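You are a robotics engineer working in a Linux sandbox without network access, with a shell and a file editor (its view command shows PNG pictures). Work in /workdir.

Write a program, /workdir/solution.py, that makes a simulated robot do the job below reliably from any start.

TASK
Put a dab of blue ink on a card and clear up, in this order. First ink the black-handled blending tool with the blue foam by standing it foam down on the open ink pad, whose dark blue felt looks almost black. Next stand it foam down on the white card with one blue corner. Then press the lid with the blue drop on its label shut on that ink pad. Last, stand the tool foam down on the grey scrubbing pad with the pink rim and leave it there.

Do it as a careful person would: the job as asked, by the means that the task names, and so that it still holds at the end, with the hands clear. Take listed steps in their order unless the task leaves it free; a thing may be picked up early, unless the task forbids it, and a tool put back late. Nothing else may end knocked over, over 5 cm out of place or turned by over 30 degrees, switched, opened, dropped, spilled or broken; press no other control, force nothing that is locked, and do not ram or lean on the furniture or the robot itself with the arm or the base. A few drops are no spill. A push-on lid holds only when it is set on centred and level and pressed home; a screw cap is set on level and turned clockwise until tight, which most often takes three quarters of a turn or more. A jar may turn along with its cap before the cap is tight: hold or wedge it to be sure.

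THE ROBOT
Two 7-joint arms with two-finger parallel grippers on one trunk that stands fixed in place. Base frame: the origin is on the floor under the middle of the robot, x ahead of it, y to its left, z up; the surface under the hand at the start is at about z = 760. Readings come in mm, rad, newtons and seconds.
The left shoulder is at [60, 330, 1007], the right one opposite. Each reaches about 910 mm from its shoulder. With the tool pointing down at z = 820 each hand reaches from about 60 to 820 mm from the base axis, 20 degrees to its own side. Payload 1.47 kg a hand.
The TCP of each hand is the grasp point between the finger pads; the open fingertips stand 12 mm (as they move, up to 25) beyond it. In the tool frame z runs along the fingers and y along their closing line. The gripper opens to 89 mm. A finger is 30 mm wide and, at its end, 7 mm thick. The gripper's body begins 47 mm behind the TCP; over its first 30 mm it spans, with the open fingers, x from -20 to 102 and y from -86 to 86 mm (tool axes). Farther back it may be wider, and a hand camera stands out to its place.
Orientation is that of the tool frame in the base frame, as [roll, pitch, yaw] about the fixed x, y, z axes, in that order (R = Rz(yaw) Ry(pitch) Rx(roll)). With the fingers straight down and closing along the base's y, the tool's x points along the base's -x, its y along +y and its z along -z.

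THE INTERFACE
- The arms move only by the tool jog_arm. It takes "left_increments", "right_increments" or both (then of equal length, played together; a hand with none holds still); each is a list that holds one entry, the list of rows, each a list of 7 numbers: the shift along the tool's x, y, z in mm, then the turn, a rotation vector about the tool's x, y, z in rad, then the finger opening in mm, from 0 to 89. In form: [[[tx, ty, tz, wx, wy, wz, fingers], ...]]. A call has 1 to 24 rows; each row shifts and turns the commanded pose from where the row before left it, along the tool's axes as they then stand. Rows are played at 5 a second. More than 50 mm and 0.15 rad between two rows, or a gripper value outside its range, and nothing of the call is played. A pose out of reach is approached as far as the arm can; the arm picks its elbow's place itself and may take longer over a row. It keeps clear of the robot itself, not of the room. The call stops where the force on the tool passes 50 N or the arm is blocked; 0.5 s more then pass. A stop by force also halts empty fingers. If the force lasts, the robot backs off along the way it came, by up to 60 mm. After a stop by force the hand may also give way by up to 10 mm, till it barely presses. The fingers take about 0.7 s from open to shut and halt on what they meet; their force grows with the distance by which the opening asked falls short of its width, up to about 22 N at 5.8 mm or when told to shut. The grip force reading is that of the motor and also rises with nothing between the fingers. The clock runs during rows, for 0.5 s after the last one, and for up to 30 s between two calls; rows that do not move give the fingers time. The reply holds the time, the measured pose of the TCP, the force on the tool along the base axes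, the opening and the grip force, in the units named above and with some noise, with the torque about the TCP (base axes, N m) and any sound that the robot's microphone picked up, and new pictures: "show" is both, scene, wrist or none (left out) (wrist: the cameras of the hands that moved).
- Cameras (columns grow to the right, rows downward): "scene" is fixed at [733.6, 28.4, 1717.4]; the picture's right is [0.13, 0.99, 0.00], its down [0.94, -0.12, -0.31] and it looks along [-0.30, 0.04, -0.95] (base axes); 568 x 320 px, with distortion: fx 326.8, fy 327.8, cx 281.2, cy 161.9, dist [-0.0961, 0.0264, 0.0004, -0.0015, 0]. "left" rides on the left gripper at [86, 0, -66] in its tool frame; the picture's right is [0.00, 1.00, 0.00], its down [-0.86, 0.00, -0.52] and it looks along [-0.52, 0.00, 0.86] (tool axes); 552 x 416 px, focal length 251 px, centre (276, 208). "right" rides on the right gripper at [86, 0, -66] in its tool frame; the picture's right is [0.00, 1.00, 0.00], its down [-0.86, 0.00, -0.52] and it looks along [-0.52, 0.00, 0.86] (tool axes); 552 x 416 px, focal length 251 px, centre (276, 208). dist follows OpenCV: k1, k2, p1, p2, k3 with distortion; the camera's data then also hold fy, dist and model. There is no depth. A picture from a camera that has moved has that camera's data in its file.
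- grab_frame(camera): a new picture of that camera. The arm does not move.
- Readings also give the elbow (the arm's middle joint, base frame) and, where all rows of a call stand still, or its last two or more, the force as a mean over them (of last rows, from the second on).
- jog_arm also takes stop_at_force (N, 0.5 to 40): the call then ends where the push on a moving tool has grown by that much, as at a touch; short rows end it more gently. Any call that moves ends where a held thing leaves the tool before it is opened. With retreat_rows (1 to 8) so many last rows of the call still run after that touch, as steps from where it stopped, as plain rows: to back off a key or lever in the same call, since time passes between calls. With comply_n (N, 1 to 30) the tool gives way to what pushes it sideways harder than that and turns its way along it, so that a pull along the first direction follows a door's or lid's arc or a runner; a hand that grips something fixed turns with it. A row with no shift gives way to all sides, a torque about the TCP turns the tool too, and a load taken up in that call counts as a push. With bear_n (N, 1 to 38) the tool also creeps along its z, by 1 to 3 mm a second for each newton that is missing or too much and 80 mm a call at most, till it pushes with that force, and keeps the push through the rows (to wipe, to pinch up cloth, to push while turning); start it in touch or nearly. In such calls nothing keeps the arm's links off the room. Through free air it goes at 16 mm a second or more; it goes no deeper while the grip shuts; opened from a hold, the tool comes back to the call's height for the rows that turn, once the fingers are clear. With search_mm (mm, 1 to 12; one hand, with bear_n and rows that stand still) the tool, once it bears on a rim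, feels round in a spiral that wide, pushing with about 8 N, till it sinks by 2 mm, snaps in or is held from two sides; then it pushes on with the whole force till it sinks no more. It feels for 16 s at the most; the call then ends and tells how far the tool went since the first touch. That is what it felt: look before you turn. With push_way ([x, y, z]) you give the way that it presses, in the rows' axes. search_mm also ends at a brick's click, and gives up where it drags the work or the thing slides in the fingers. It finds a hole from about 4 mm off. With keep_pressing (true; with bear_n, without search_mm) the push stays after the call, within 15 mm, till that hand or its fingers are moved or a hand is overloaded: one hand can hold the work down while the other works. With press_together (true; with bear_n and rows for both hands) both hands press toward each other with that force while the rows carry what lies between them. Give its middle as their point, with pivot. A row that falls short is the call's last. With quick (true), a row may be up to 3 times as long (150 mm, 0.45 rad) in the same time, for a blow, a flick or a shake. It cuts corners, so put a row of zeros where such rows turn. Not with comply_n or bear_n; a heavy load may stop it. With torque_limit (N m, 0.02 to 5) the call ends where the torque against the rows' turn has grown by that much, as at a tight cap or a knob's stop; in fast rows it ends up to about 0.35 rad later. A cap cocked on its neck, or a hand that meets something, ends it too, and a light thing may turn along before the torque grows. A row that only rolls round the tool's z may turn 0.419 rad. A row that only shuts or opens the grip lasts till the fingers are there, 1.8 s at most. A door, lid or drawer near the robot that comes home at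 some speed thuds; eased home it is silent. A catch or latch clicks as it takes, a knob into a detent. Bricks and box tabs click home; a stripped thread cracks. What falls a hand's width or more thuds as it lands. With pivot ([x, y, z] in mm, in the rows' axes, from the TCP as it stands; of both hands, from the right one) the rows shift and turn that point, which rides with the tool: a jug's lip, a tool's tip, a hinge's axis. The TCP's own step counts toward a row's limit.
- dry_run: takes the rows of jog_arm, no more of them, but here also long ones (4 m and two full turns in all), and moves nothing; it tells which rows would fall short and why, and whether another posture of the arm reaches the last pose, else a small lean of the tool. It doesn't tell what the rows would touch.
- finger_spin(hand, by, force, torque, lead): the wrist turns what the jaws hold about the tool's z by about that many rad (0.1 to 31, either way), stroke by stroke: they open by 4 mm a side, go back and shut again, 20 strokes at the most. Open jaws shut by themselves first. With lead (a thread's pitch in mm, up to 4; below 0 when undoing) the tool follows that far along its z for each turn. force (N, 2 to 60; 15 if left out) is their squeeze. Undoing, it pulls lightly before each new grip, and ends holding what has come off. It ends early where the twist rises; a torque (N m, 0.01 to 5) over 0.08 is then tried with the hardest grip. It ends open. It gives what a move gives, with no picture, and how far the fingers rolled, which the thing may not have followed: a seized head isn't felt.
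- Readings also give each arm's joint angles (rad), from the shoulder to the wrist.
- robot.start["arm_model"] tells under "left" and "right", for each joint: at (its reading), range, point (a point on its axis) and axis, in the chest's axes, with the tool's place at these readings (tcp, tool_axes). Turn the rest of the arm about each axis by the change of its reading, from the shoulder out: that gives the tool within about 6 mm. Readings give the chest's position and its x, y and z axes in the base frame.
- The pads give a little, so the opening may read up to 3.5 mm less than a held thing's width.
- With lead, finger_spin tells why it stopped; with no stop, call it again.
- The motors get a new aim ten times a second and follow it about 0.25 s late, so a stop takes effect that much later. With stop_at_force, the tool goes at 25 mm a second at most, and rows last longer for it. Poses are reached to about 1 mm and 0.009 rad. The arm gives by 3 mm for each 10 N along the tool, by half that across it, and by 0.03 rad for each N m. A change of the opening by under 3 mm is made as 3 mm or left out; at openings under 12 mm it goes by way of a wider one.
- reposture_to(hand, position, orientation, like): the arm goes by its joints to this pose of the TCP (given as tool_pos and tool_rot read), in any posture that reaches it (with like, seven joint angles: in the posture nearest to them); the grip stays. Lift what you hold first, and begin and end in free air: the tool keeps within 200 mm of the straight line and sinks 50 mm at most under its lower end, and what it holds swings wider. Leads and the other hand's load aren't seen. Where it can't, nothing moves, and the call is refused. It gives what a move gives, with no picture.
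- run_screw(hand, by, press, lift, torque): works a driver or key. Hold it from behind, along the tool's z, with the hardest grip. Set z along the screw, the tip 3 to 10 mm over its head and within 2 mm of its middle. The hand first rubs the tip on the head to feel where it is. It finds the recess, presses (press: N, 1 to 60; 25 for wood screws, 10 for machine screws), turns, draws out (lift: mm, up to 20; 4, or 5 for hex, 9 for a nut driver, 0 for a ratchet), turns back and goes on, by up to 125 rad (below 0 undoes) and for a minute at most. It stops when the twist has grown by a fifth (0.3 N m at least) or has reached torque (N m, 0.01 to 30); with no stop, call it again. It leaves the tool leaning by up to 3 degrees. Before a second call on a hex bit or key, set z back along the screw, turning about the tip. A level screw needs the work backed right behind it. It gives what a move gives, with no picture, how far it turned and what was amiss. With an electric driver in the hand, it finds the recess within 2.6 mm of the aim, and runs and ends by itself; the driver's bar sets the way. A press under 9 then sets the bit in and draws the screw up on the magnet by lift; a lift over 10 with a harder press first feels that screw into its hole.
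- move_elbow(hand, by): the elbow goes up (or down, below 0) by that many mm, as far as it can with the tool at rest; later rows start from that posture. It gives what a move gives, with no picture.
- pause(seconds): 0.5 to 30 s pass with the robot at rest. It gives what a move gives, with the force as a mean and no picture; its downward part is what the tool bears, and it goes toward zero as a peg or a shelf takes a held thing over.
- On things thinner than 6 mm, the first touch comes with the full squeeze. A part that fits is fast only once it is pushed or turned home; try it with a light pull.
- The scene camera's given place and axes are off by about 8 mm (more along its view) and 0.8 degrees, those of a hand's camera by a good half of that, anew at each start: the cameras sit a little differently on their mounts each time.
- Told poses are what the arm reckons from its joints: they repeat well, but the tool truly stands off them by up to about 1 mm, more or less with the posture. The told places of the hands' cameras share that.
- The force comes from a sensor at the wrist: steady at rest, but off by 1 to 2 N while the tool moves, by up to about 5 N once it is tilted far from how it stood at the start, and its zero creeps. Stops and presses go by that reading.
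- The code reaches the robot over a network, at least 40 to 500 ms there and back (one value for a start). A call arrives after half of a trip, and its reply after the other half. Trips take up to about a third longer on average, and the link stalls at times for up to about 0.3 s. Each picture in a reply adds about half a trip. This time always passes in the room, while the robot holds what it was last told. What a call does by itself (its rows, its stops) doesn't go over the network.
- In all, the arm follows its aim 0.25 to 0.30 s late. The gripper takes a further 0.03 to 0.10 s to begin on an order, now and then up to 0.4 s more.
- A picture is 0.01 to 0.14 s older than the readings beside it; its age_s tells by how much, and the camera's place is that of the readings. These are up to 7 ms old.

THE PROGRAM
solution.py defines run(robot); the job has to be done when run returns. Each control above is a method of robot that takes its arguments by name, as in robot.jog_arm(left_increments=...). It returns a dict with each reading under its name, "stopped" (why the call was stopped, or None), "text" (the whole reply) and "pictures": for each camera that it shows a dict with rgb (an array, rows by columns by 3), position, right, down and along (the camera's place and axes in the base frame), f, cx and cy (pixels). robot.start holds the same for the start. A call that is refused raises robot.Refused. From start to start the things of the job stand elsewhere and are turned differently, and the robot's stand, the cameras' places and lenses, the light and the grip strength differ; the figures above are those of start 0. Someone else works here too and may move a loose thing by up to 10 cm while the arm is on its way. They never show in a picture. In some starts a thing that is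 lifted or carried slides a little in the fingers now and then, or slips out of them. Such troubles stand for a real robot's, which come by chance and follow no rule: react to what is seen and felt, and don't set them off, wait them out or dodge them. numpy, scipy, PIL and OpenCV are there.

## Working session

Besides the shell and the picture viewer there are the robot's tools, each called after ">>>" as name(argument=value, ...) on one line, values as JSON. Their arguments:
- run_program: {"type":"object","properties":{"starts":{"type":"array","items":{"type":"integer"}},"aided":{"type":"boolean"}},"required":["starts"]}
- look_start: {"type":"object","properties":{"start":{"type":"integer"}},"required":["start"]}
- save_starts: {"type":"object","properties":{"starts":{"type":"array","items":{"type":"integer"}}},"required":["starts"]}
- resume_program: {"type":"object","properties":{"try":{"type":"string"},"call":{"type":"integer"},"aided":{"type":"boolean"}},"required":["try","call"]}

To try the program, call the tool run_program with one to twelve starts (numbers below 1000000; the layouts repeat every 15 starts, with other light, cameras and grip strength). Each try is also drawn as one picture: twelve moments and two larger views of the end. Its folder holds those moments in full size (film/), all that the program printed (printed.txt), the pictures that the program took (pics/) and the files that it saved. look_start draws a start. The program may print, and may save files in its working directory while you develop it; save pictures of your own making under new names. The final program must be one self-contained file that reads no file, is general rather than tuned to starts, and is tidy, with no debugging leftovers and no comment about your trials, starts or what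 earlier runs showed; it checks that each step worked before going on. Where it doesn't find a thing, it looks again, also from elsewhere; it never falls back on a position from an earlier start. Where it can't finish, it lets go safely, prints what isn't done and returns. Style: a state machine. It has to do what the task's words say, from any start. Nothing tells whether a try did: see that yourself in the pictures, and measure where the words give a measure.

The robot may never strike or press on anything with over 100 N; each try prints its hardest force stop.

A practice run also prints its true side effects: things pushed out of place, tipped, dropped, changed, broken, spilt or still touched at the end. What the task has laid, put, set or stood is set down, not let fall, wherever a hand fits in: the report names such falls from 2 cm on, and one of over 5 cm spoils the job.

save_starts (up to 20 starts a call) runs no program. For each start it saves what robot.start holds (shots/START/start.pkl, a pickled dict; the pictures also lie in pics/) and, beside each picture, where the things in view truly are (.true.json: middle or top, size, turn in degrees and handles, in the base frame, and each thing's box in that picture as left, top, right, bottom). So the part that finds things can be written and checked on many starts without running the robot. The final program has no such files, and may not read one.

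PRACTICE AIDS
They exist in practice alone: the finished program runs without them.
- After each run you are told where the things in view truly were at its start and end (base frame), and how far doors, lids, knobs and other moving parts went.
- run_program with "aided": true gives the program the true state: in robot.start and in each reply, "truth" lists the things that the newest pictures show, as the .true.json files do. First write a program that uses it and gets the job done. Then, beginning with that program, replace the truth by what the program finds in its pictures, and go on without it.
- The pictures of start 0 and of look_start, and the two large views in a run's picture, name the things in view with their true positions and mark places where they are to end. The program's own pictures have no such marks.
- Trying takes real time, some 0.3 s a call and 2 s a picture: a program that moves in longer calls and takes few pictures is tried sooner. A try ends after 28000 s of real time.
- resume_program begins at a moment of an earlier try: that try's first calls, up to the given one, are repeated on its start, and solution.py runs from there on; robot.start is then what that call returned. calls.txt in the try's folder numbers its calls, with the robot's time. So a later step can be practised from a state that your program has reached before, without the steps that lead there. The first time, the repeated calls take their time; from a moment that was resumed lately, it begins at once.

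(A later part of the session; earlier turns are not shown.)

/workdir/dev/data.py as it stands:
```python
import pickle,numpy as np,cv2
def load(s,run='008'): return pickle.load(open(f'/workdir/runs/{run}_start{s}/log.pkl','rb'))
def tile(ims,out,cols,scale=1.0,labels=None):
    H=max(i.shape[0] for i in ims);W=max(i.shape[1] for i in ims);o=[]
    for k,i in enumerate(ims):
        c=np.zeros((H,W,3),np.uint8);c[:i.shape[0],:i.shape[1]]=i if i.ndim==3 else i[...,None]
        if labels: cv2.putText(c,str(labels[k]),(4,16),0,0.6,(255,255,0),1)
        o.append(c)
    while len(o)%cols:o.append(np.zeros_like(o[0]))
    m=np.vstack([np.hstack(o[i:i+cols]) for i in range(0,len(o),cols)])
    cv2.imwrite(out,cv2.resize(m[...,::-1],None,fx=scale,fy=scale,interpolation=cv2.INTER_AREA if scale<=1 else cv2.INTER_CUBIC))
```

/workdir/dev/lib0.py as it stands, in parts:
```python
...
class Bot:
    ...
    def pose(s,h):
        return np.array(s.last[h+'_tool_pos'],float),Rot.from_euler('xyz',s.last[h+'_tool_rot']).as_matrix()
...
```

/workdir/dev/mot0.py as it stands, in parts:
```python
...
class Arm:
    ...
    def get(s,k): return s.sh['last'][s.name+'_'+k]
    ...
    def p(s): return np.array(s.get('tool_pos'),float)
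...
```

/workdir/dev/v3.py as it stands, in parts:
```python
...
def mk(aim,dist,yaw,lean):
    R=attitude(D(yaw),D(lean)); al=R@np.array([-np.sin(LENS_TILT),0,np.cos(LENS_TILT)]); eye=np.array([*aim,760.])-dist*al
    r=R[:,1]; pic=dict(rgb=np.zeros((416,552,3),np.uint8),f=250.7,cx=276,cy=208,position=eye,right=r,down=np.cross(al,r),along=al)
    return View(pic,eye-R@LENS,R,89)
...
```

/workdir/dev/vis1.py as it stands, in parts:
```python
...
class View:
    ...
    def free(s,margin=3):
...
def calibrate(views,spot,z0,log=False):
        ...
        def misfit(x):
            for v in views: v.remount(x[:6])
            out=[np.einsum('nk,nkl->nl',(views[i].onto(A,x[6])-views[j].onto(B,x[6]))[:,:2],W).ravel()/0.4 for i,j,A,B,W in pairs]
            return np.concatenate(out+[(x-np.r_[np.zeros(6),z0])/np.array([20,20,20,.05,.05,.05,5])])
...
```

View /workdir/dev/a.png

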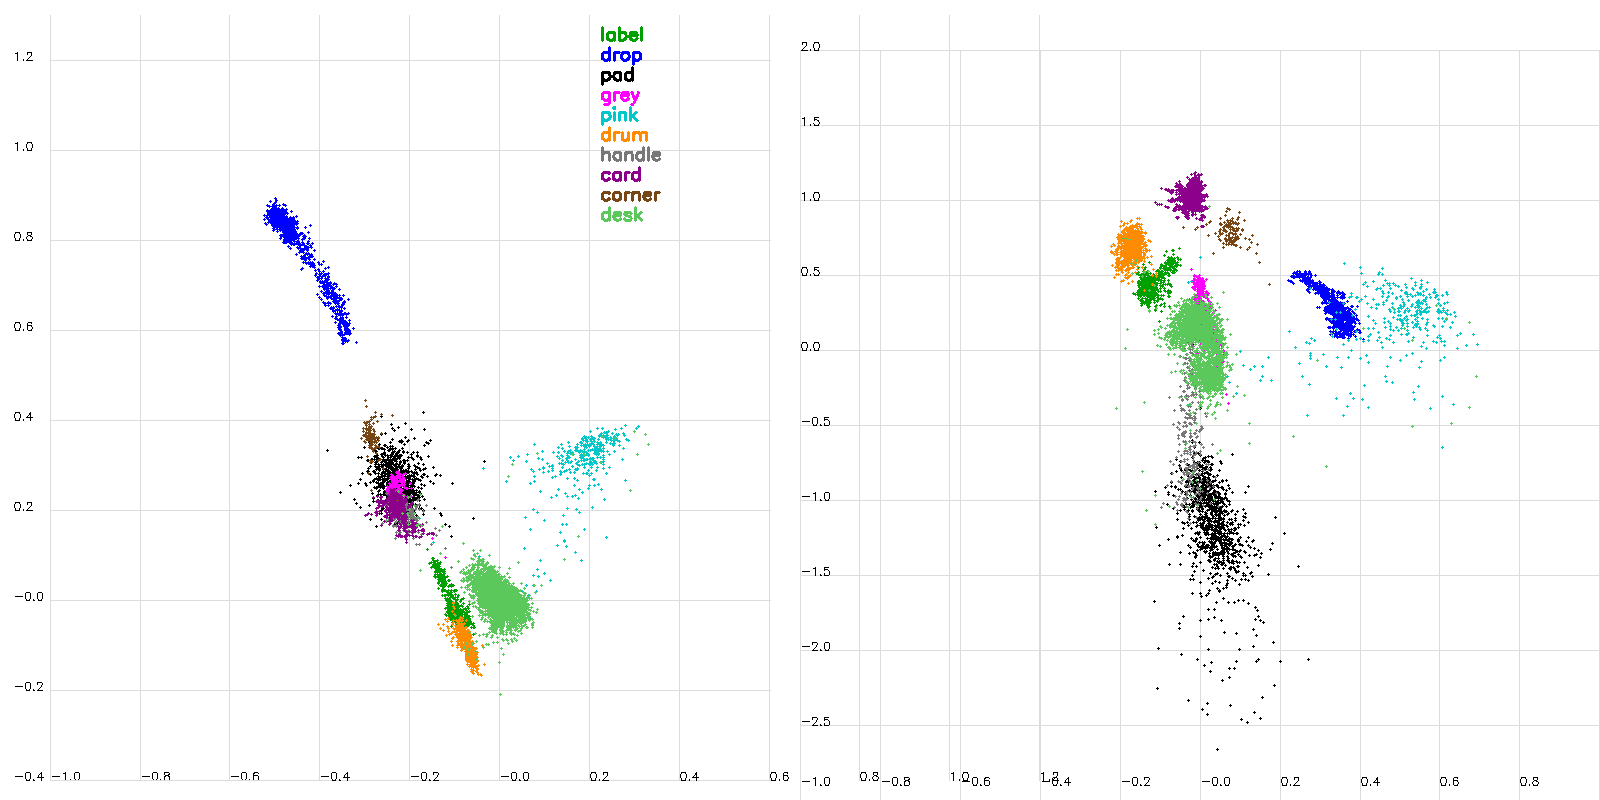

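```bash
mkdir -p /workdir/src; cd /workdir/src; cat > a_head.py <<'E'
"""Dab blue ink on a card and clear up.

The blending tool is stood on the open ink pad, then on the card; the lid is
pressed shut on the pad; the tool is left standing on the scrubbing pad.
Everything is found with the hand cameras, and looked at again just before it
is touched. Units are mm, rad and N; places are in the base frame.
"""
import itertools

import cv2
import numpy as np
from scipy.optimize import least_squares, minimize
from scipy.spatial.transform import Rotation

UP = np.array([0.0, 0.0, 1.0])
rad = np.radians
norm = np.linalg.norm


class Trouble(Exception):
    """A step did not go as planned."""


# ------------------------------------------------------------------ geometry

def turn(vector):
    return Rotation.from_rotvec(vector).as_matrix()


def wrap(angle):
    return (angle + np.pi) % (2 * np.pi) - np.pi


def heading(yaw):
    return np.array([np.cos(yaw), np.sin(yaw), 0.0])


def bearing(vector):
    return np.arctan2(vector[1], vector[0])


def swing_to(axis):
    """The rotation vector that takes the vertical to this axis."""
    cross = np.array([-axis[1], axis[0], 0.0])
    return cross * np.arctan2(norm(cross), axis[2]) / max(norm(cross), 1e-9)


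class Pose:
    """A place p and axes R. Calling it maps its own points to the outer frame."""

    def __init__(self, p, R=np.eye(3)):
        self.p, self.R = np.array(p, float), R

    def __call__(self, points):
        return np.asarray(points, float) @ self.R.T + self.p

    def __mul__(self, other):
        return Pose(self(other.p), self.R @ other.R)

    def inverse(self):
        return Pose(-self.p @ self.R, self.R.T)

    def shifted(self, by):
        return Pose(self.p + by, self.R)

    def nudged(self, by, pivot):
        """Shifted by by[:3] and turned by by[3:] about its own point pivot."""
        R = turn(by[3:]) @ self.R
        return Pose(self(pivot) + by[:3] - R @ pivot, R)

    @property
    def yaw(self):
        return bearing(self.R[:, 0])

    @property
    def tilt(self):
        return norm(swing_to(self.R[:, 2]))


def level(p, yaw=0.0):
    return Pose(p, turn(yaw * UP))


def outline(length, width, corner, z, x=0.0, y=0.0):
    """The points of a rectangle with rounded corners."""
    points = []
    for quarter, (sx, sy) in enumerate(((1, 1), (-1, 1), (-1, -1), (1, -1))):
        middle = [x + sx * (length / 2 - corner), y + sy * (width / 2 - corner), z]
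        points += [middle + corner * heading(rad(90 * quarter + a)) for a in (0, 22.5, 45, 67.5, 90)]
    return np.array(points)


def slab(length, width, corner, low, high):
    return np.vstack([outline(length, width, corner, z) for z in (low, high)])


def lathe(*profile):
    """A convex body of revolution, from (height, radius) pairs."""
    return np.vstack([outline(2 * r, 2 * r, r, z) for z, r in profile])


E
cat > b_things.py <<'E'
# -------------------------------------------------------------------- things

class Thing:
    """What a thing looks like: convex parts (colour, points), from below upward.

    Its frame lies in the middle of its foot, with x along its length. A colour
    with "not" stands for the surroundings. It is searched for as a patch of
    the key colour, key_size wide and key_height above the foot.
    """

    def __init__(self, name, size, parts, key, key_size, key_height):
        self.name, self.size, self.parts = name, np.array(size, float), parts
        self.key, self.key_size, self.key_height = key, key_size, key_height
        self.height = size[2]
        self.middle = np.array([0, 0, self.height / 2])
        self.body = [points for colour, points in parts if not colour.startswith('not')]


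PAD = Thing('open ink pad', (96, 69, 16), [
    ('not black', slab(110, 83, 10, 0, 5)),
    ('black', slab(96, 69, 6, 0, 5)),
    ('black', slab(78, 51, 3, 5, 16))], 'black', 60, 8)
LID = Thing('lid', (96, 69, 14), [
    ('black', np.vstack([slab(96, 69, 6, 0, 5), outline(91, 64, 6, 14)])),
    ('tan', outline(80, 53, 2, 14)),
    ('blue', np.vstack([outline(22, 26, 11, 14, 23, -6), [[23, 19, 14]]]))], 'blue', 22, 14)
CARD = Thing('card', (140, 108, 1), [
    ('not pale', outline(156, 124, 8, 1)),
    ('pale', outline(140, 108, 0, 1))], 'pale', 100, 1)
SCRUBBER = Thing('scrubbing pad', (135, 95, 14), [
    ('pink', slab(135, 95, 9, 0, 13)),
    ('pale', outline(126, 86, 6, 14))], 'pale', 80, 14)
TOOL = Thing('blending tool', (33, 33, 79), [
    ('pale', lathe((0, 15.5), (5.5, 16))),
    ('black', lathe((5.5, 15), (8.5, 15))),
    ('tan', lathe((8.5, 15.3), (27, 15.3))),
    ('black', lathe((27, 9), (32, 5.3))),
    ('black', lathe((32, 5.3), (42, 4.2))),
    ('black', lathe((42, 4.2), (52, 5.4))),
    ('black', lathe((52, 5.4), (61, 7.4), (69, 8.3), (75, 7.2), (79, 3)))], 'tan', 22, 24)

BULB = np.array([0.0, 0.0, 69.0])      # where the tool's handle is thickest
LYING_TILT = rad(99)                   # it lies on its foam's edge and that bulb
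LYING_HEIGHT = 19                      # of the middle of its foam


E
cat > c_vision.py <<'E'
# -------------------------------------------------------------------- vision

LENS = Pose([86, 0, -66], turn([0, rad(-31.2), 0]) @ turn([0, 0, np.pi / 2]))
DESK_HUE = np.array([0.225, -0.21])    # log red/green and blue/green of the wood in white light


def fingertip(opening):
    """How far the fingertips stand beyond the TCP."""
    return float(np.interp(opening, [0, 14, 40, 69, 89], [24.5, 25.2, 24.2, 18.8, 12]))


def gripper_parts(opening):
    """The convex pieces of the gripper that its own camera sees."""
    gap, tip = opening / 2, fingertip(opening)
    sections = [(16, gap, gap + 7, tip), (16, gap, gap + 8, tip - 14), (16, gap, gap + 14, tip - 22),
                (16, gap, gap + 16, tip - 40), (22, gap - 3, gap + 28, tip - 44),
                (22, 0, 0.6 * gap + 50, -52), (40, 0, 0.6 * gap + 50, -70)]
    for side in (-1, 1):
        rings = [[[x, side * y, z] for x in (-half, half) for y in (inner, outer)]
                 for half, inner, outer, z in sections]
        for ring, following in zip(rings, rings[1:]):
            yield np.array(ring + following)


def fill(image, pixels, value):
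    hull = cv2.convexHull(np.round(8 * np.clip(pixels, -3000, 3000)).astype(np.int32))
    cv2.fillConvexPoly(image, hull, value, shift=3)


def sample(image, pixels):
    return cv2.remap(image, pixels.astype(np.float32), None, cv2.INTER_LINEAR)


def disc(size):
    return cv2.getStructuringElement(cv2.MORPH_ELLIPSE, (int(size) | 1,) * 2)


class View:
    """One picture of a hand camera: where it was taken from, and its colours."""

    def __init__(self, picture, opening, mount, hue=None):
        self.rgb = np.asarray(picture['rgb'], np.float32)
        self.grey = self.rgb.mean(2)
        self.focal = picture['f']
        self.centre = np.array([picture['cx'], picture['cy']]) - 0.5
        self.told = Pose(picture['position'], np.array([picture[k] for k in ('right', 'down', 'along')]).T)
        self.hand = self.told * LENS.inverse()
        self.remount(mount)
        self.free = np.ones(self.grey.shape, np.uint8)
        self.hide(gripper_parts(opening), self.hand)
        self.read_colours(hue)

    def remount(self, mount):
        self.eye = self.told * Pose(mount[:3], turn(mount[3:]))

    def project(self, points):
        q = (points - self.eye.p) @ self.eye.R
        return self.centre + self.focal * q[..., :2] / np.maximum(q[..., 2:], 1e-3)

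    def onto(self, pixels, z):
        """Where these pixels' rays meet the height z."""
        flat = (pixels - self.centre) / self.focal
        rays = np.concatenate([flat, np.ones_like(flat[..., :1])], -1) @ self.eye.R.T
        return self.eye.p + rays * (z - self.eye.p[2]) / np.minimum(rays[..., 2:], -1e-3)

    def hide(self, parts, pose):
        """Leave what these parts cover out of all later measuring."""
        covered = np.zeros_like(self.free)
        for points in parts:
            fill(covered, self.project(pose(points)), 1)
        self.free[cv2.dilate(covered, disc(7)) > 0] = 0

    def read_colours(self, hue):
        """Rate each pixel from -1 to 1 for each colour, with the desk as the standard."""
        r, g, b = cv2.split(np.log(cv2.GaussianBlur(self.rgb, (0, 0), 0.8) + 4))
        hues = np.dstack([r - g, b - g])
        desk = self.free > 0
        self.hue = np.median(hues[desk], 0) if hue is None else hue
        desk &= np.abs(hues - self.hue).max(2) < 0.08
        light = g - np.median(g[desk] if desk.any() else g)
        red, blue = cv2.split((hues - self.hue + DESK_HUE).astype(np.float32))
        self.warm, purple = (red - blue) / 2, red + blue
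        tests = {
            'black': [(-0.35 - light) / 0.2, (0.14 - self.warm) / 0.06],
            'pale': [(light + 0.45) / 0.2, (0.11 - self.warm) / 0.05, (0.25 - purple) / 0.1],
            'tan': [(light + 0.4) / 0.2, (self.warm - 0.07) / 0.04, (-0.055 - purple) / 0.04],
            'blue': [(light + 0.8) / 0.2, (-0.15 - self.warm) / 0.08, (purple - 0.05) / 0.08],
            'pink': [(light + 1.0) / 0.2, (self.warm - 0.02) / 0.05, (purple - 0.22) / 0.1]}
        self.colour = {name: np.clip(np.min(terms, 0), -1, 1) for name, terms in tests.items()}


def calibrate(views, spot):
    """Find the camera's mounting error and the desk's height from overlapping pictures.

    They are the values with which all pictures put the grain of the desk
    around spot in the same place.
    """
    half, patch = 260, 20
    grid = np.dstack(np.meshgrid(spot[0] + np.arange(-half, half), spot[1] + np.arange(-half, half)))
    told = np.r_[np.zeros(6), spot[2]]
    doubt = np.array([20, 20, 20, 0.05, 0.05, 0.05, 0.2])
    guess = told
    for reach in (20, 10, 4):
        plans = []
        for view in views:
            view.remount(guess[:6])
            pixels = view.project(np.dstack([grid, np.full(grid.shape[:2], guess[6])]))
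            plan = np.log(sample(view.grey, pixels) + 10)
            seen = sample(cv2.erode(view.free, disc(2 * reach + 5)), pixels)
            seen = cv2.erode(seen, np.ones((2 * patch + 7,) * 2, np.uint8), borderValue=0)
            plans.append((view, cv2.GaussianBlur(plan, (0, 0), 1.6) - cv2.GaussianBlur(plan, (0, 0), 6), seen))
        pairs = []
        for (one, plan, seen), (other, other_plan, other_seen) in itertools.combinations(plans, 2):
            matches = []
            wide = patch + reach
            for row, col in itertools.product(range(wide, 2 * half - wide - 1, patch), repeat=2):
                if seen[row, col] and other_seen[row, col]:
                    match = match_patch(plan[row - patch:row + patch + 1, col - patch:col + patch + 1],
                                        other_plan[row - wide:row + wide + 1, col - wide:col + wide + 1])
                    if match:
                        here = np.r_[grid[row, col], guess[6]]
                        matches.append((one.project(here), other.project(here + np.r_[match[0], 0]), match[1]))
            if matches:
                pairs.append((one, other, *map(np.array, zip(*matches))))

        def misfit(x):
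            for view in views:
                view.remount(x[:6])
            gaps = [np.einsum('nk,nkl->nl', (one.onto(a, x[6]) - other.onto(b, x[6]))[:, :2], weight).ravel()
                    for one, other, a, b, weight in pairs]
            return np.concatenate(gaps + [(x - told) / doubt])

        for loss in ('soft_l1', 'cauchy'):
            guess = least_squares(misfit, guess, loss=loss, x_scale=[1, 1, 1, 0.005, 0.005, 0.005, 1]).x
    return guess[:6], guess[6]


def match_patch(patch, area):
    """Where the patch lies in the area, from its middle, with a 2 x 2 weight; or None."""
    scores = cv2.matchTemplate(area, patch, cv2.TM_CCOEFF_NORMED)
    _, best, _, (col, row) = cv2.minMaxLoc(scores)
    if best < 0.6 or min(col, row) == 0 or max(col, row) == len(scores) - 1:
        return None
    n = scores[row - 1:row + 2, col - 1:col + 2]
    mixed = (n[0, 2] + n[2, 0] - n[2, 2] - n[0, 0]) / 4
    sharpness = np.array([[2 * best - n[1, 0] - n[1, 2], mixed], [mixed, 2 * best - n[0, 1] - n[2, 1]]])
    if np.linalg.eigvalsh(sharpness)[0] < 1e-3:
        return None
    fine = np.linalg.solve(sharpness, [(n[1, 2] - n[1, 0]) / 2, (n[2, 1] - n[0, 1]) / 2])
    if np.abs(fine).max() > 1.5:
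        return None
    return fine + [col, row] - len(scores) // 2, 2.5 * np.linalg.cholesky(sharpness / max(1 - best, 0.08))


class Matcher:
    """Tells how well a thing, drawn at some pose, agrees with the colours in some views."""

    def __init__(self, thing, views, near):
        self.thing, self.views = thing, views
        self.colours = list(dict.fromkeys(colour for colour, _ in thing.parts))
        self.points = np.vstack([points for _, points in thing.parts])
        self.ends = np.cumsum([0] + [len(points) for _, points in thing.parts])
        self.ratings = [np.dstack([0 * view.grey] + [self.rating(view, colour, near) for colour in self.colours])
                        for view in views]

    def rating(self, view, colour, near):
        if colour.startswith('not'):
            return -view.colour[colour[4:]] * view.free
        rating = view.colour[colour] * view.free
        if self.thing is TOOL:      # against a wide patch of its own colour a part tells nothing
            size = (46 if colour == 'tan' else 30) * view.focal / norm(near - view.eye.p)
            rating[cv2.morphologyEx(np.uint8(rating > 0), cv2.MORPH_OPEN, disc(min(size, 90))) > 0] = 0
        return rating

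    def drawings(self, pose):
        """For each view: the thing's colour numbers, their ratings, and which pixels are in sight."""
        for view, ratings in zip(self.views, self.ratings):
            pixels = view.project(pose(self.points))
            size = np.array(view.grey.shape[::-1])
            low = np.clip(pixels.min(0), 0, size - 1).astype(int)
            high = np.clip(pixels.max(0) + 2, low + 1, size).astype(int)
            window = np.s_[low[1]:high[1], low[0]:high[0]]
            drawing = np.zeros((high - low)[::-1], np.uint8)
            from_above = pose.inverse()(view.eye.p)[2] > self.thing.middle[2] / 2
            for k in range(len(self.thing.parts))[::1 if from_above else -1]:
                number = self.colours.index(self.thing.parts[k][0]) + 1
                fill(drawing, pixels[self.ends[k]:self.ends[k + 1]] - low, number)
            yield drawing, np.take_along_axis(ratings[window], drawing[..., None], 2)[..., 0], view.free[window]

    def score(self, pose):
        """The area that agrees, less the area that does not, in square mm."""
        return sum(rated.sum() * (norm(pose.p - view.eye.p) / view.focal if self.thing is not TOOL else 1) ** 2
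                   for view, (_, rated, _) in zip(self.views, self.drawings(pose)))

    def agreement(self, pose):
        """The mean rating of each colour's visible pixels, in the view where it is worst."""
        means = [[rated[(drawing == k + 1) & (free > 0)].sum() / (((drawing == k + 1) & (free > 0)).sum() + 10)
                  for k in range(len(self.colours))] for drawing, rated, free in self.drawings(pose)]
        return dict(zip(self.colours, np.min(means, 0)))

    def refine(self, pose, ways):
        """Climb to the best pose; the rows of ways are first steps, as for Pose.nudged."""
        ways = np.array(ways, float)
        x = np.zeros(len(ways))
        for step in (1.0, 0.4):
            simplex = x + step * np.vstack([0 * x, np.eye(len(x))])
            x = minimize(lambda x: -self.score(pose.nudged(x @ ways, self.thing.middle)), x, method='Nelder-Mead',
                         options=dict(initial_simplex=simplex, xatol=0.04, fatol=np.inf, maxfev=250)).x
        return pose.nudged(x @ ways, self.thing.middle)


STEPS = np.diag([5, 5, 5, 0.12, 0.12, 0.12])
SLIDE = STEPS[[0, 1, 5]]


def in_sight(view, thing, pose):
    """The share of a thing that the view shows."""
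    span = np.linspace(-0.45, 0.45, 7)
    points = pose(np.array(list(itertools.product(span, span, (0.1, 0.5, 0.9)))) * thing.size)
    return sample(view.free, view.project(points)[None]).mean()


def patches(view, thing, desk, count):
    """The middles of the patches in a view that could be the thing's key colour."""
    z = desk + thing.key_height
    grid = np.dstack(np.meshgrid(np.arange(200, 1050, 2.0), np.arange(-650, 650, 2.0), z))
    rating = view.colour[thing.key]
    plan = sample(np.maximum(rating, 0) * view.free, view.project(grid))
    width = int(thing.key_size / 2) | 1
    strength = cv2.blur(plan, (width, width)) - 0.8 * cv2.blur(plan, (2 * width + 1,) * 2)
    found = []
    while len(found) < count:
        _, best, _, (col, row) = cv2.minMaxLoc(strength)
        if best < 0.15:
            break
        found.append(grid[row, col])
        cv2.circle(strength, (col, row), width, 0, -1)
    return found


def guesses(thing, patch, desk):
    """The poses in which the thing would show its key colour at this patch."""
    foot = np.r_[patch[:2], desk]
    if thing is not TOOL:
        key = np.array([23, -3, 0]) if thing is LID else np.zeros(3)
        return [level(foot, yaw) * Pose(-key) for yaw in rad(np.arange(0, 360 if thing is LID else 180, 10))]
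    lying = Pose([0, 0, LYING_HEIGHT], turn([0, LYING_TILT, 0])) * Pose([0, 0, -18])
    return [level(foot)] + [level(foot, yaw) * lying for yaw in rad(np.arange(0, 360, 12))]
E
cd ../dev; cat > common.py <<'E'
import sys,pickle,time
from data import *
exec(''.join(open(f'/workdir/src/{n}.py').read() for n in ('a_head','b_things','c_vision')))
NAMES={PAD:'blue ink pad',LID:'blue ink pad lid',CARD:'white card with a blue corner',SCRUBBER:'stamp scrubbing pad',TOOL:'blending tool for blue ink'}
def true_pose(T,th):
    t=T[NAMES[th]]
    if th is CARD:
        c=np.array(t['own_corners']); return level([*c.mean(0)[:2],760],bearing(c[3]-c[0]+c[2]-c[1]))
    if th is TOOL:
        f=np.array(T['blue foam pad']['centre']); a=np.array(t['centre'])-f; a/=norm(a)
        return Pose(f-3*a,turn(swing_to(a)))
    return level([*t['centre'][:2],t['centre'][2]-th.height/2],rad(t['yaw']))
def draw(im,v,th,pose,c=(0,255,0),k=1):
    for pts in th.body:
        h=cv2.convexHull(np.round(((v.project(pose(pts))+.5)*k-.5)*8).astype(np.int32)); cv2.polylines(im,[h],True,c,1,cv2.LINE_AA,3)
def classes(v):
    im=np.full(v.rgb.shape,110,np.float32)
    for n,c in dict(black=(0,0,0),pale=(255,255,255),tan=(230,200,0),blue=(0,0,255),pink=(255,0,200)).items():
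        a=np.clip(v.colour[n]*.5+.5,0,1)[...,None]; im=im*(1-a)+a*np.array(c)
    im[v.free==0]=im[v.free==0]*.5+np.array([0,100,0]); return im.astype(np.uint8)
E
cat > v5.py <<'E'
from common import *
M=pickle.load(open('mounts2.pkl','rb')); ims=[]
for s in range(1,13):
    L=load(s)
    for h,k0 in (('right',1),('left',9)):
        H=np.array([View(l['pic'],l['opening'],M[s,h][:6]).hue for l in L if l['hand']==h]); print(s,h,H.mean(0).round(3),H.std(0).round(3),end=' | ')
    print()
for s,ks in ((2,(9,12,5)),(3,(9,12,5)),(9,(9,1,5)),(10,(1,4,13))):
    L=load(s)
    for k in ks:
        l=L[k]; hue=View(L[1 if k<8 else 9]['pic'],89,np.zeros(6)).hue
        v=View(l['pic'],l['opening'],M[s,l['hand']][:6],hue); ims.append(classes(v))
print(v.hand.p,l['p'],np.degrees(Rotation.from_matrix(v.hand.R.T@l['R']).as_rotvec()))
tile(ims,'a.png',3,1)
E
python v5.py
```

```text
1 right [ 0.22  -0.169] [0.007 0.011] | 1 left [ 0.177 -0.163] [0.009 0.011] | 
2 right [ 0.167 -0.133] [0.005 0.007] | 2 left [ 0.142 -0.145] [0.005 0.008] | 
3 right [ 0.213 -0.222] [0.007 0.008] | 3 left [ 0.206 -0.216] [0.006 0.006] | 
4 right [ 0.216 -0.218] [0.006 0.007] | 4 left [ 0.222 -0.225] [0.006 0.007] | 
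5 right [ 0.25  -0.215] [0.006 0.008] | 5 left [ 0.192 -0.159] [0.004 0.004] | 
6 right [ 0.284 -0.265] [0.005 0.008] | 6 left [ 0.226 -0.233] [0.005 0.004] | 
7 right [ 0.239 -0.226] [0.006 0.007] | 7 left [ 0.222 -0.221] [0.005 0.006] | 
8 right [ 0.198 -0.18 ] [0.006 0.007] | 8 left [ 0.22  -0.224] [0.006 0.008] | 
9 right [ 0.334 -0.221] [0.006 0.007] | 9 left [ 0.189 -0.158] [0.006 0.006] | 
10 right [ 0.249 -0.187] [0.007 0.007] | 10 left [ 0.226 -0.184] [0.01 0.01] | 
11 right [ 0.274 -0.224] [0.004 0.005] | 11 left [ 0.229 -0.198] [0.008 0.011] | 
12 right [ 0.218 -0.214] [0.007 0.009] | 12 left [ 0.221 -0.18 ] [0.007 0.009] | 
[723.55377262  90.22058855 835.0994519 ] [725.5  93.5 833.9] [ 0.23834375 -0.15073246 -0.25083353]
```

View /workdir/dev/a.png

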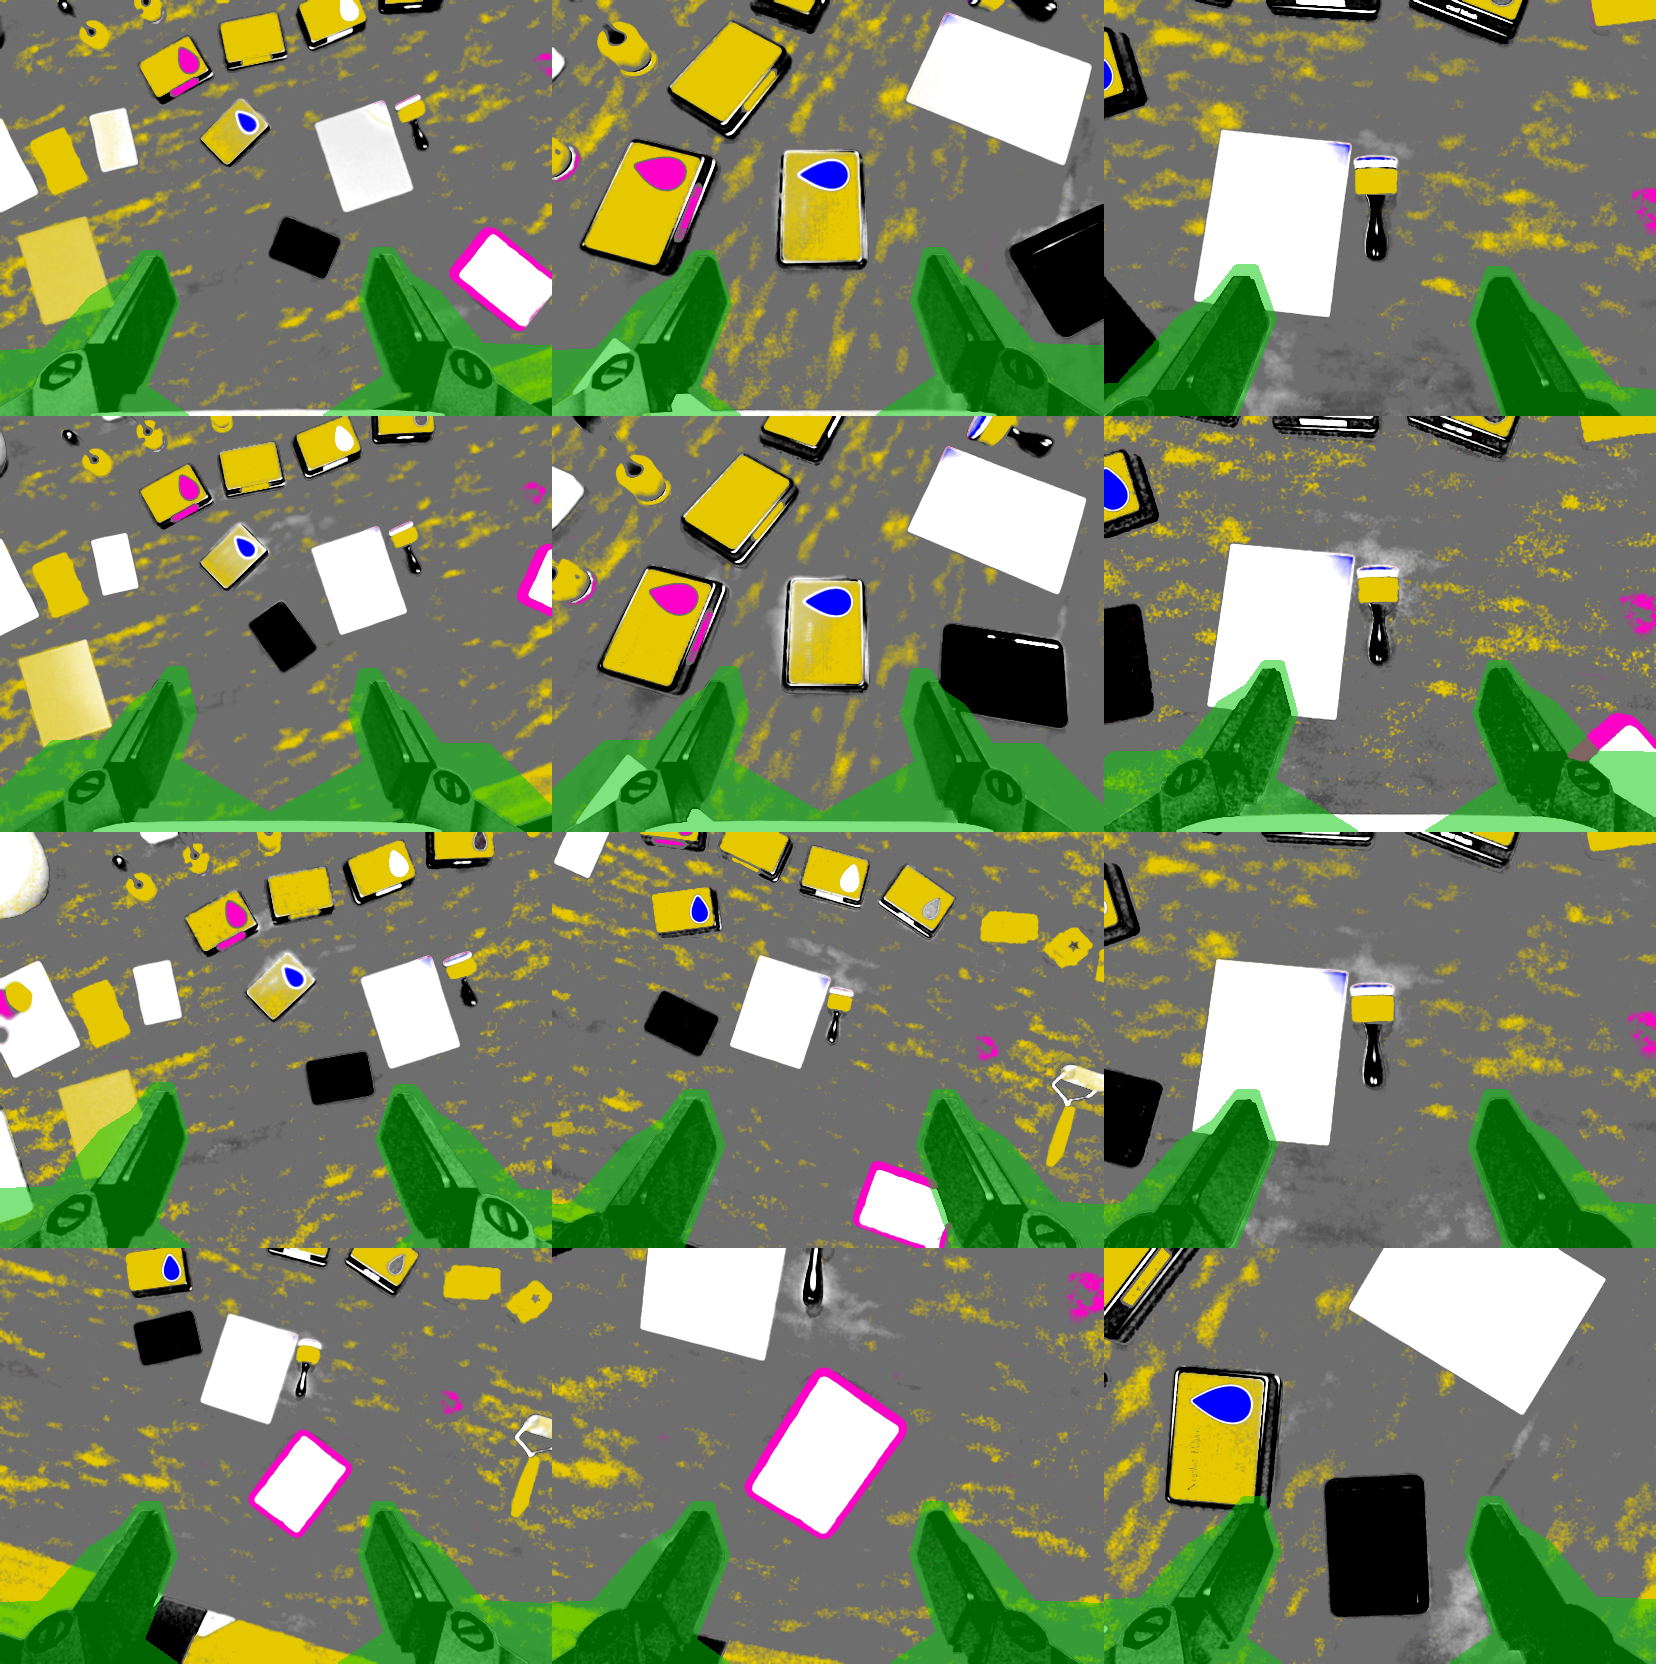

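```bash
cd /workdir/src; python - <<'E'
s=open('c_vision.py').read()
s=s.replace("LENS = Pose([86, 0, -66], turn([0, rad(-31.2), 0]) @ turn([0, 0, np.pi / 2]))\n","")
s=s.replace('''class View:
    """One picture of a hand camera: where it was taken from, and its colours."""

    def __init__(self, picture, opening, mount, hue=None):''','''def told_pose(picture):
    return Pose(picture['position'], np.array([picture[k] for k in ('right', 'down', 'along')]).T)


class View:
    """One picture of a hand camera: where it was taken from, and its colours."""

    def __init__(self, picture, lens, opening, mount, hue):''')
s=s.replace('''        self.told = Pose(picture['position'], np.array([picture[k] for k in ('right', 'down', 'along')]).T)
        self.hand = self.told * LENS.inverse()
''','''        self.told = told_pose(picture)
        self.hand = self.told * lens.inverse()
''')
s=s.replace("""'tan': [(light + 0.4) / 0.2, (self.warm - 0.07) / 0.04, (-0.055 - purple) / 0.04],""","""'tan': [(light + 0.6) / 0.2, (self.warm - 0.07) / 0.04, (0.1 * np.maximum(light, 0) - 0.095 - purple) / 0.04],""")
s=s.replace("(22, 0, 0.6 * gap + 50, -52), (40, 0, 0.6 * gap + 50, -70)]","(22, gap / 2, 0.6 * gap + 42, -52), (22, 0, 0.6 * gap + 42, -70)]")
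s=s.replace("""            yield np.array(ring + following)
""","""            yield np.array(ring + following)
    yield np.array(list(itertools.product((-20, 30), (-50, 50), (-54, -70))))
""")
open('c_vision.py','w').write(s)
E
cd ../dev; cat >> common.py <<'E'
M=pickle.load(open('/workdir/dev/mounts2.pkl','rb'))
def views8(s):
    L=load(s); out=[]
    for l in L:
        o=L[1 if l['hand']=='right' else 9]; lens=Pose(o['p'],o['R']).inverse()*told_pose(o['pic'])
        hue=View(o['pic'],lens,89,np.zeros(6),None).hue
        v=View(l['pic'],lens,l['opening'],M[s,l['hand']][:6],hue); v.T=l['truth']; v.desk=M[s,l['hand']][6]; v.name=l['name']; v.side=l['hand']; v.read=Pose(l['p'],l['R']); out.append(v)
    return out
def views0(run):
    out=[]; hues={}
    for n,h,r,g in pickle.load(open(f'/workdir/runs/{run}_start0/log.pkl','rb')):
        hand=Pose(r[h+'_tool_pos'],Rotation.from_euler('xyz',r[h+'_tool_rot']).as_matrix()); pic=g['pictures'][h]
        v=View(pic,hand.inverse()*told_pose(pic),r[h+'_opening'],np.zeros(6),hues.get(h)); hues[h]=v.hue; v.T={t['name']:t for t in g.get('truth',[])}; v.name=n; v.side=h; v.desk=760; out.append(v)
    return out
E
cat > v5.py <<'E'
from common import *
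for s in (1,2,10):
    print([(v.hand.p-v.read.p).round(1).tolist() for v in views8(s)][:8])
V=views0('002')+views0('004'); print([v.name for v in V])
tile([v.rgb.astype(np.uint8) for v in V],'a.png',6,0.55,[f'{i} {v.name}' for i,v in enumerate(V)])
E
python v5.py
```

```text
[[0.3, -0.0, -0.3], [0.0, 0.0, -0.0], [-0.2, -0.4, -0.3], [0.5, -0.2, 0.2], [0.5, -0.6, -0.4], [0.4, -0.2, 0.1], [0.6, -0.0, -0.5], [0.5, -0.0, 0.4]]
[[-0.7, -0.2, -0.4], [0.0, 0.0, -0.0], [-0.3, 0.2, -0.4], [0.0, 0.2, -0.2], [0.2, -0.1, -0.2], [-0.2, 0.0, -0.0], [-0.8, 1.6, 0.9], [0.1, -0.2, 0.1]]
[[-0.8, 0.0, -0.2], [-0.0, -0.0, -0.0], [-0.1, 0.8, -0.2], [-0.1, 0.6, -0.4], [-0.4, 0.4, -0.5], [-0.5, 1.2, -0.8], [-0.1, 0.9, -0.3], [-0.9, 2.4, -1.2]]Traceback (most recent call last):
  File "/workdir/dev/v5.py", line 4, in <module>
    V=views0('002')+views0('004'); print([v.name for v in V])
      ~~~~~~^^^^^^^
  File "/workdir/dev/common.py", line 32, in views0
    hand=Pose(r[h+'_tool_pos'],Rotation.from_euler('xyz',r[h+'_tool_rot']).as_matrix()); pic=g['pictures'][h]
              ~^^^^^^^^^^^^^^^
KeyError: 'scene_tool_pos'
```

View /workdir/dev/a.png

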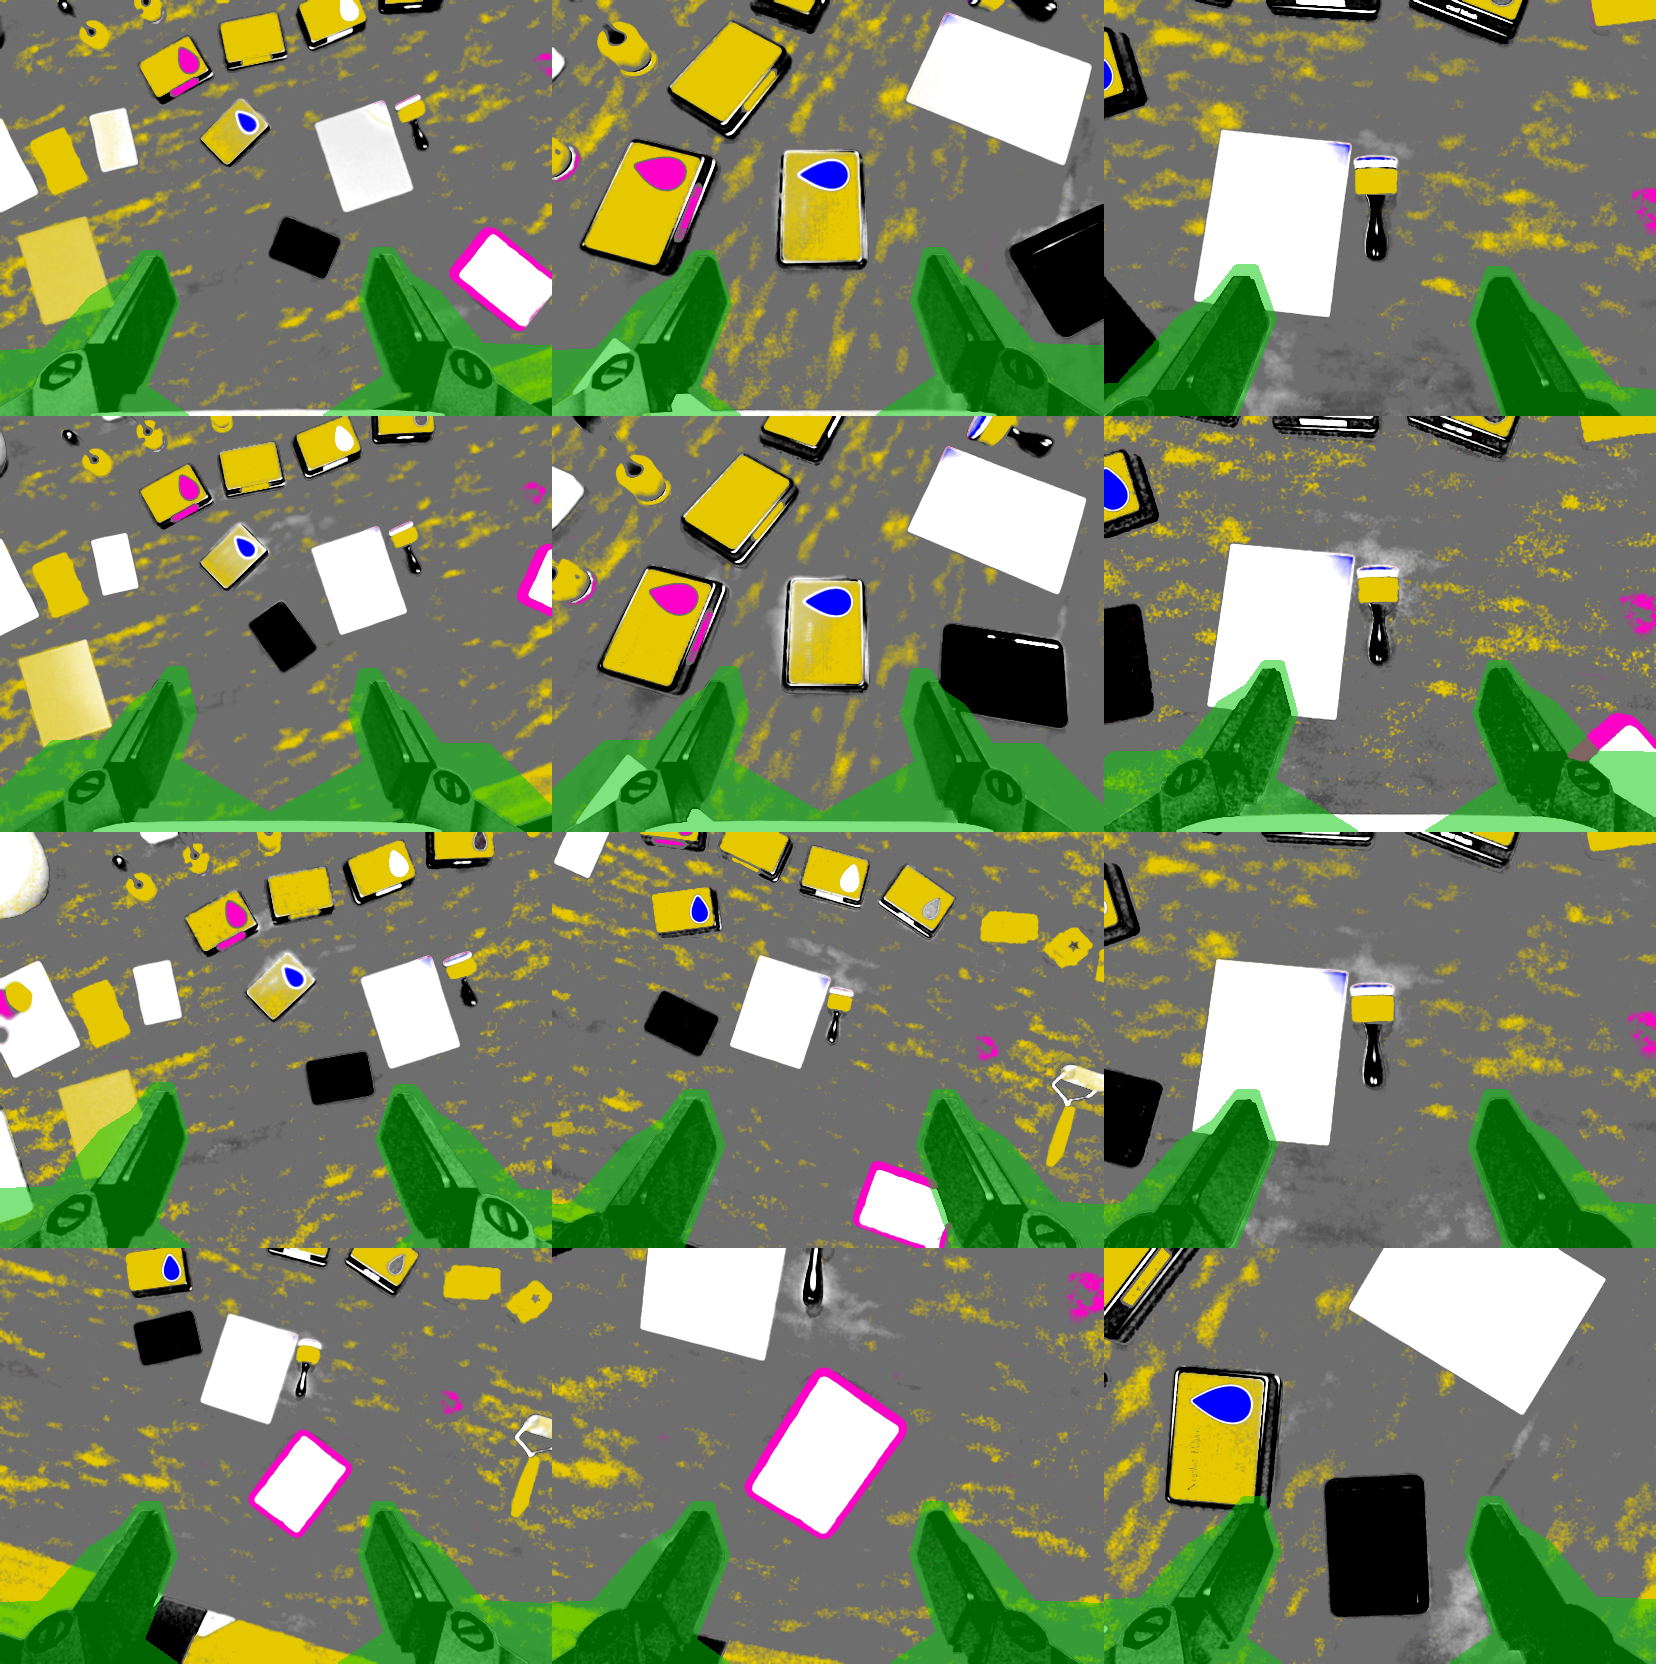

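```bash
cd /workdir/dev; sed -i "s/^        hand=Pose(r\[h+'_tool_pos'\]/        if h=='scene': continue\n&/" common.py; python v5.py | tail -1
```

```text
['', '', '', '', '', '', '', '', '', '', '', '', '', 'above', 'pre', 'gripped', 'lifted', 'turned', 'over pad', 'on pad', 'released', 'backed', 'above standing', 'gripped', 'on card', 'left on card', 'above lid', 'lid gripped', 'lid lifted', 'lid over pad', 'lid on pad', 'lid released', 'lid above', 'pressed']
```

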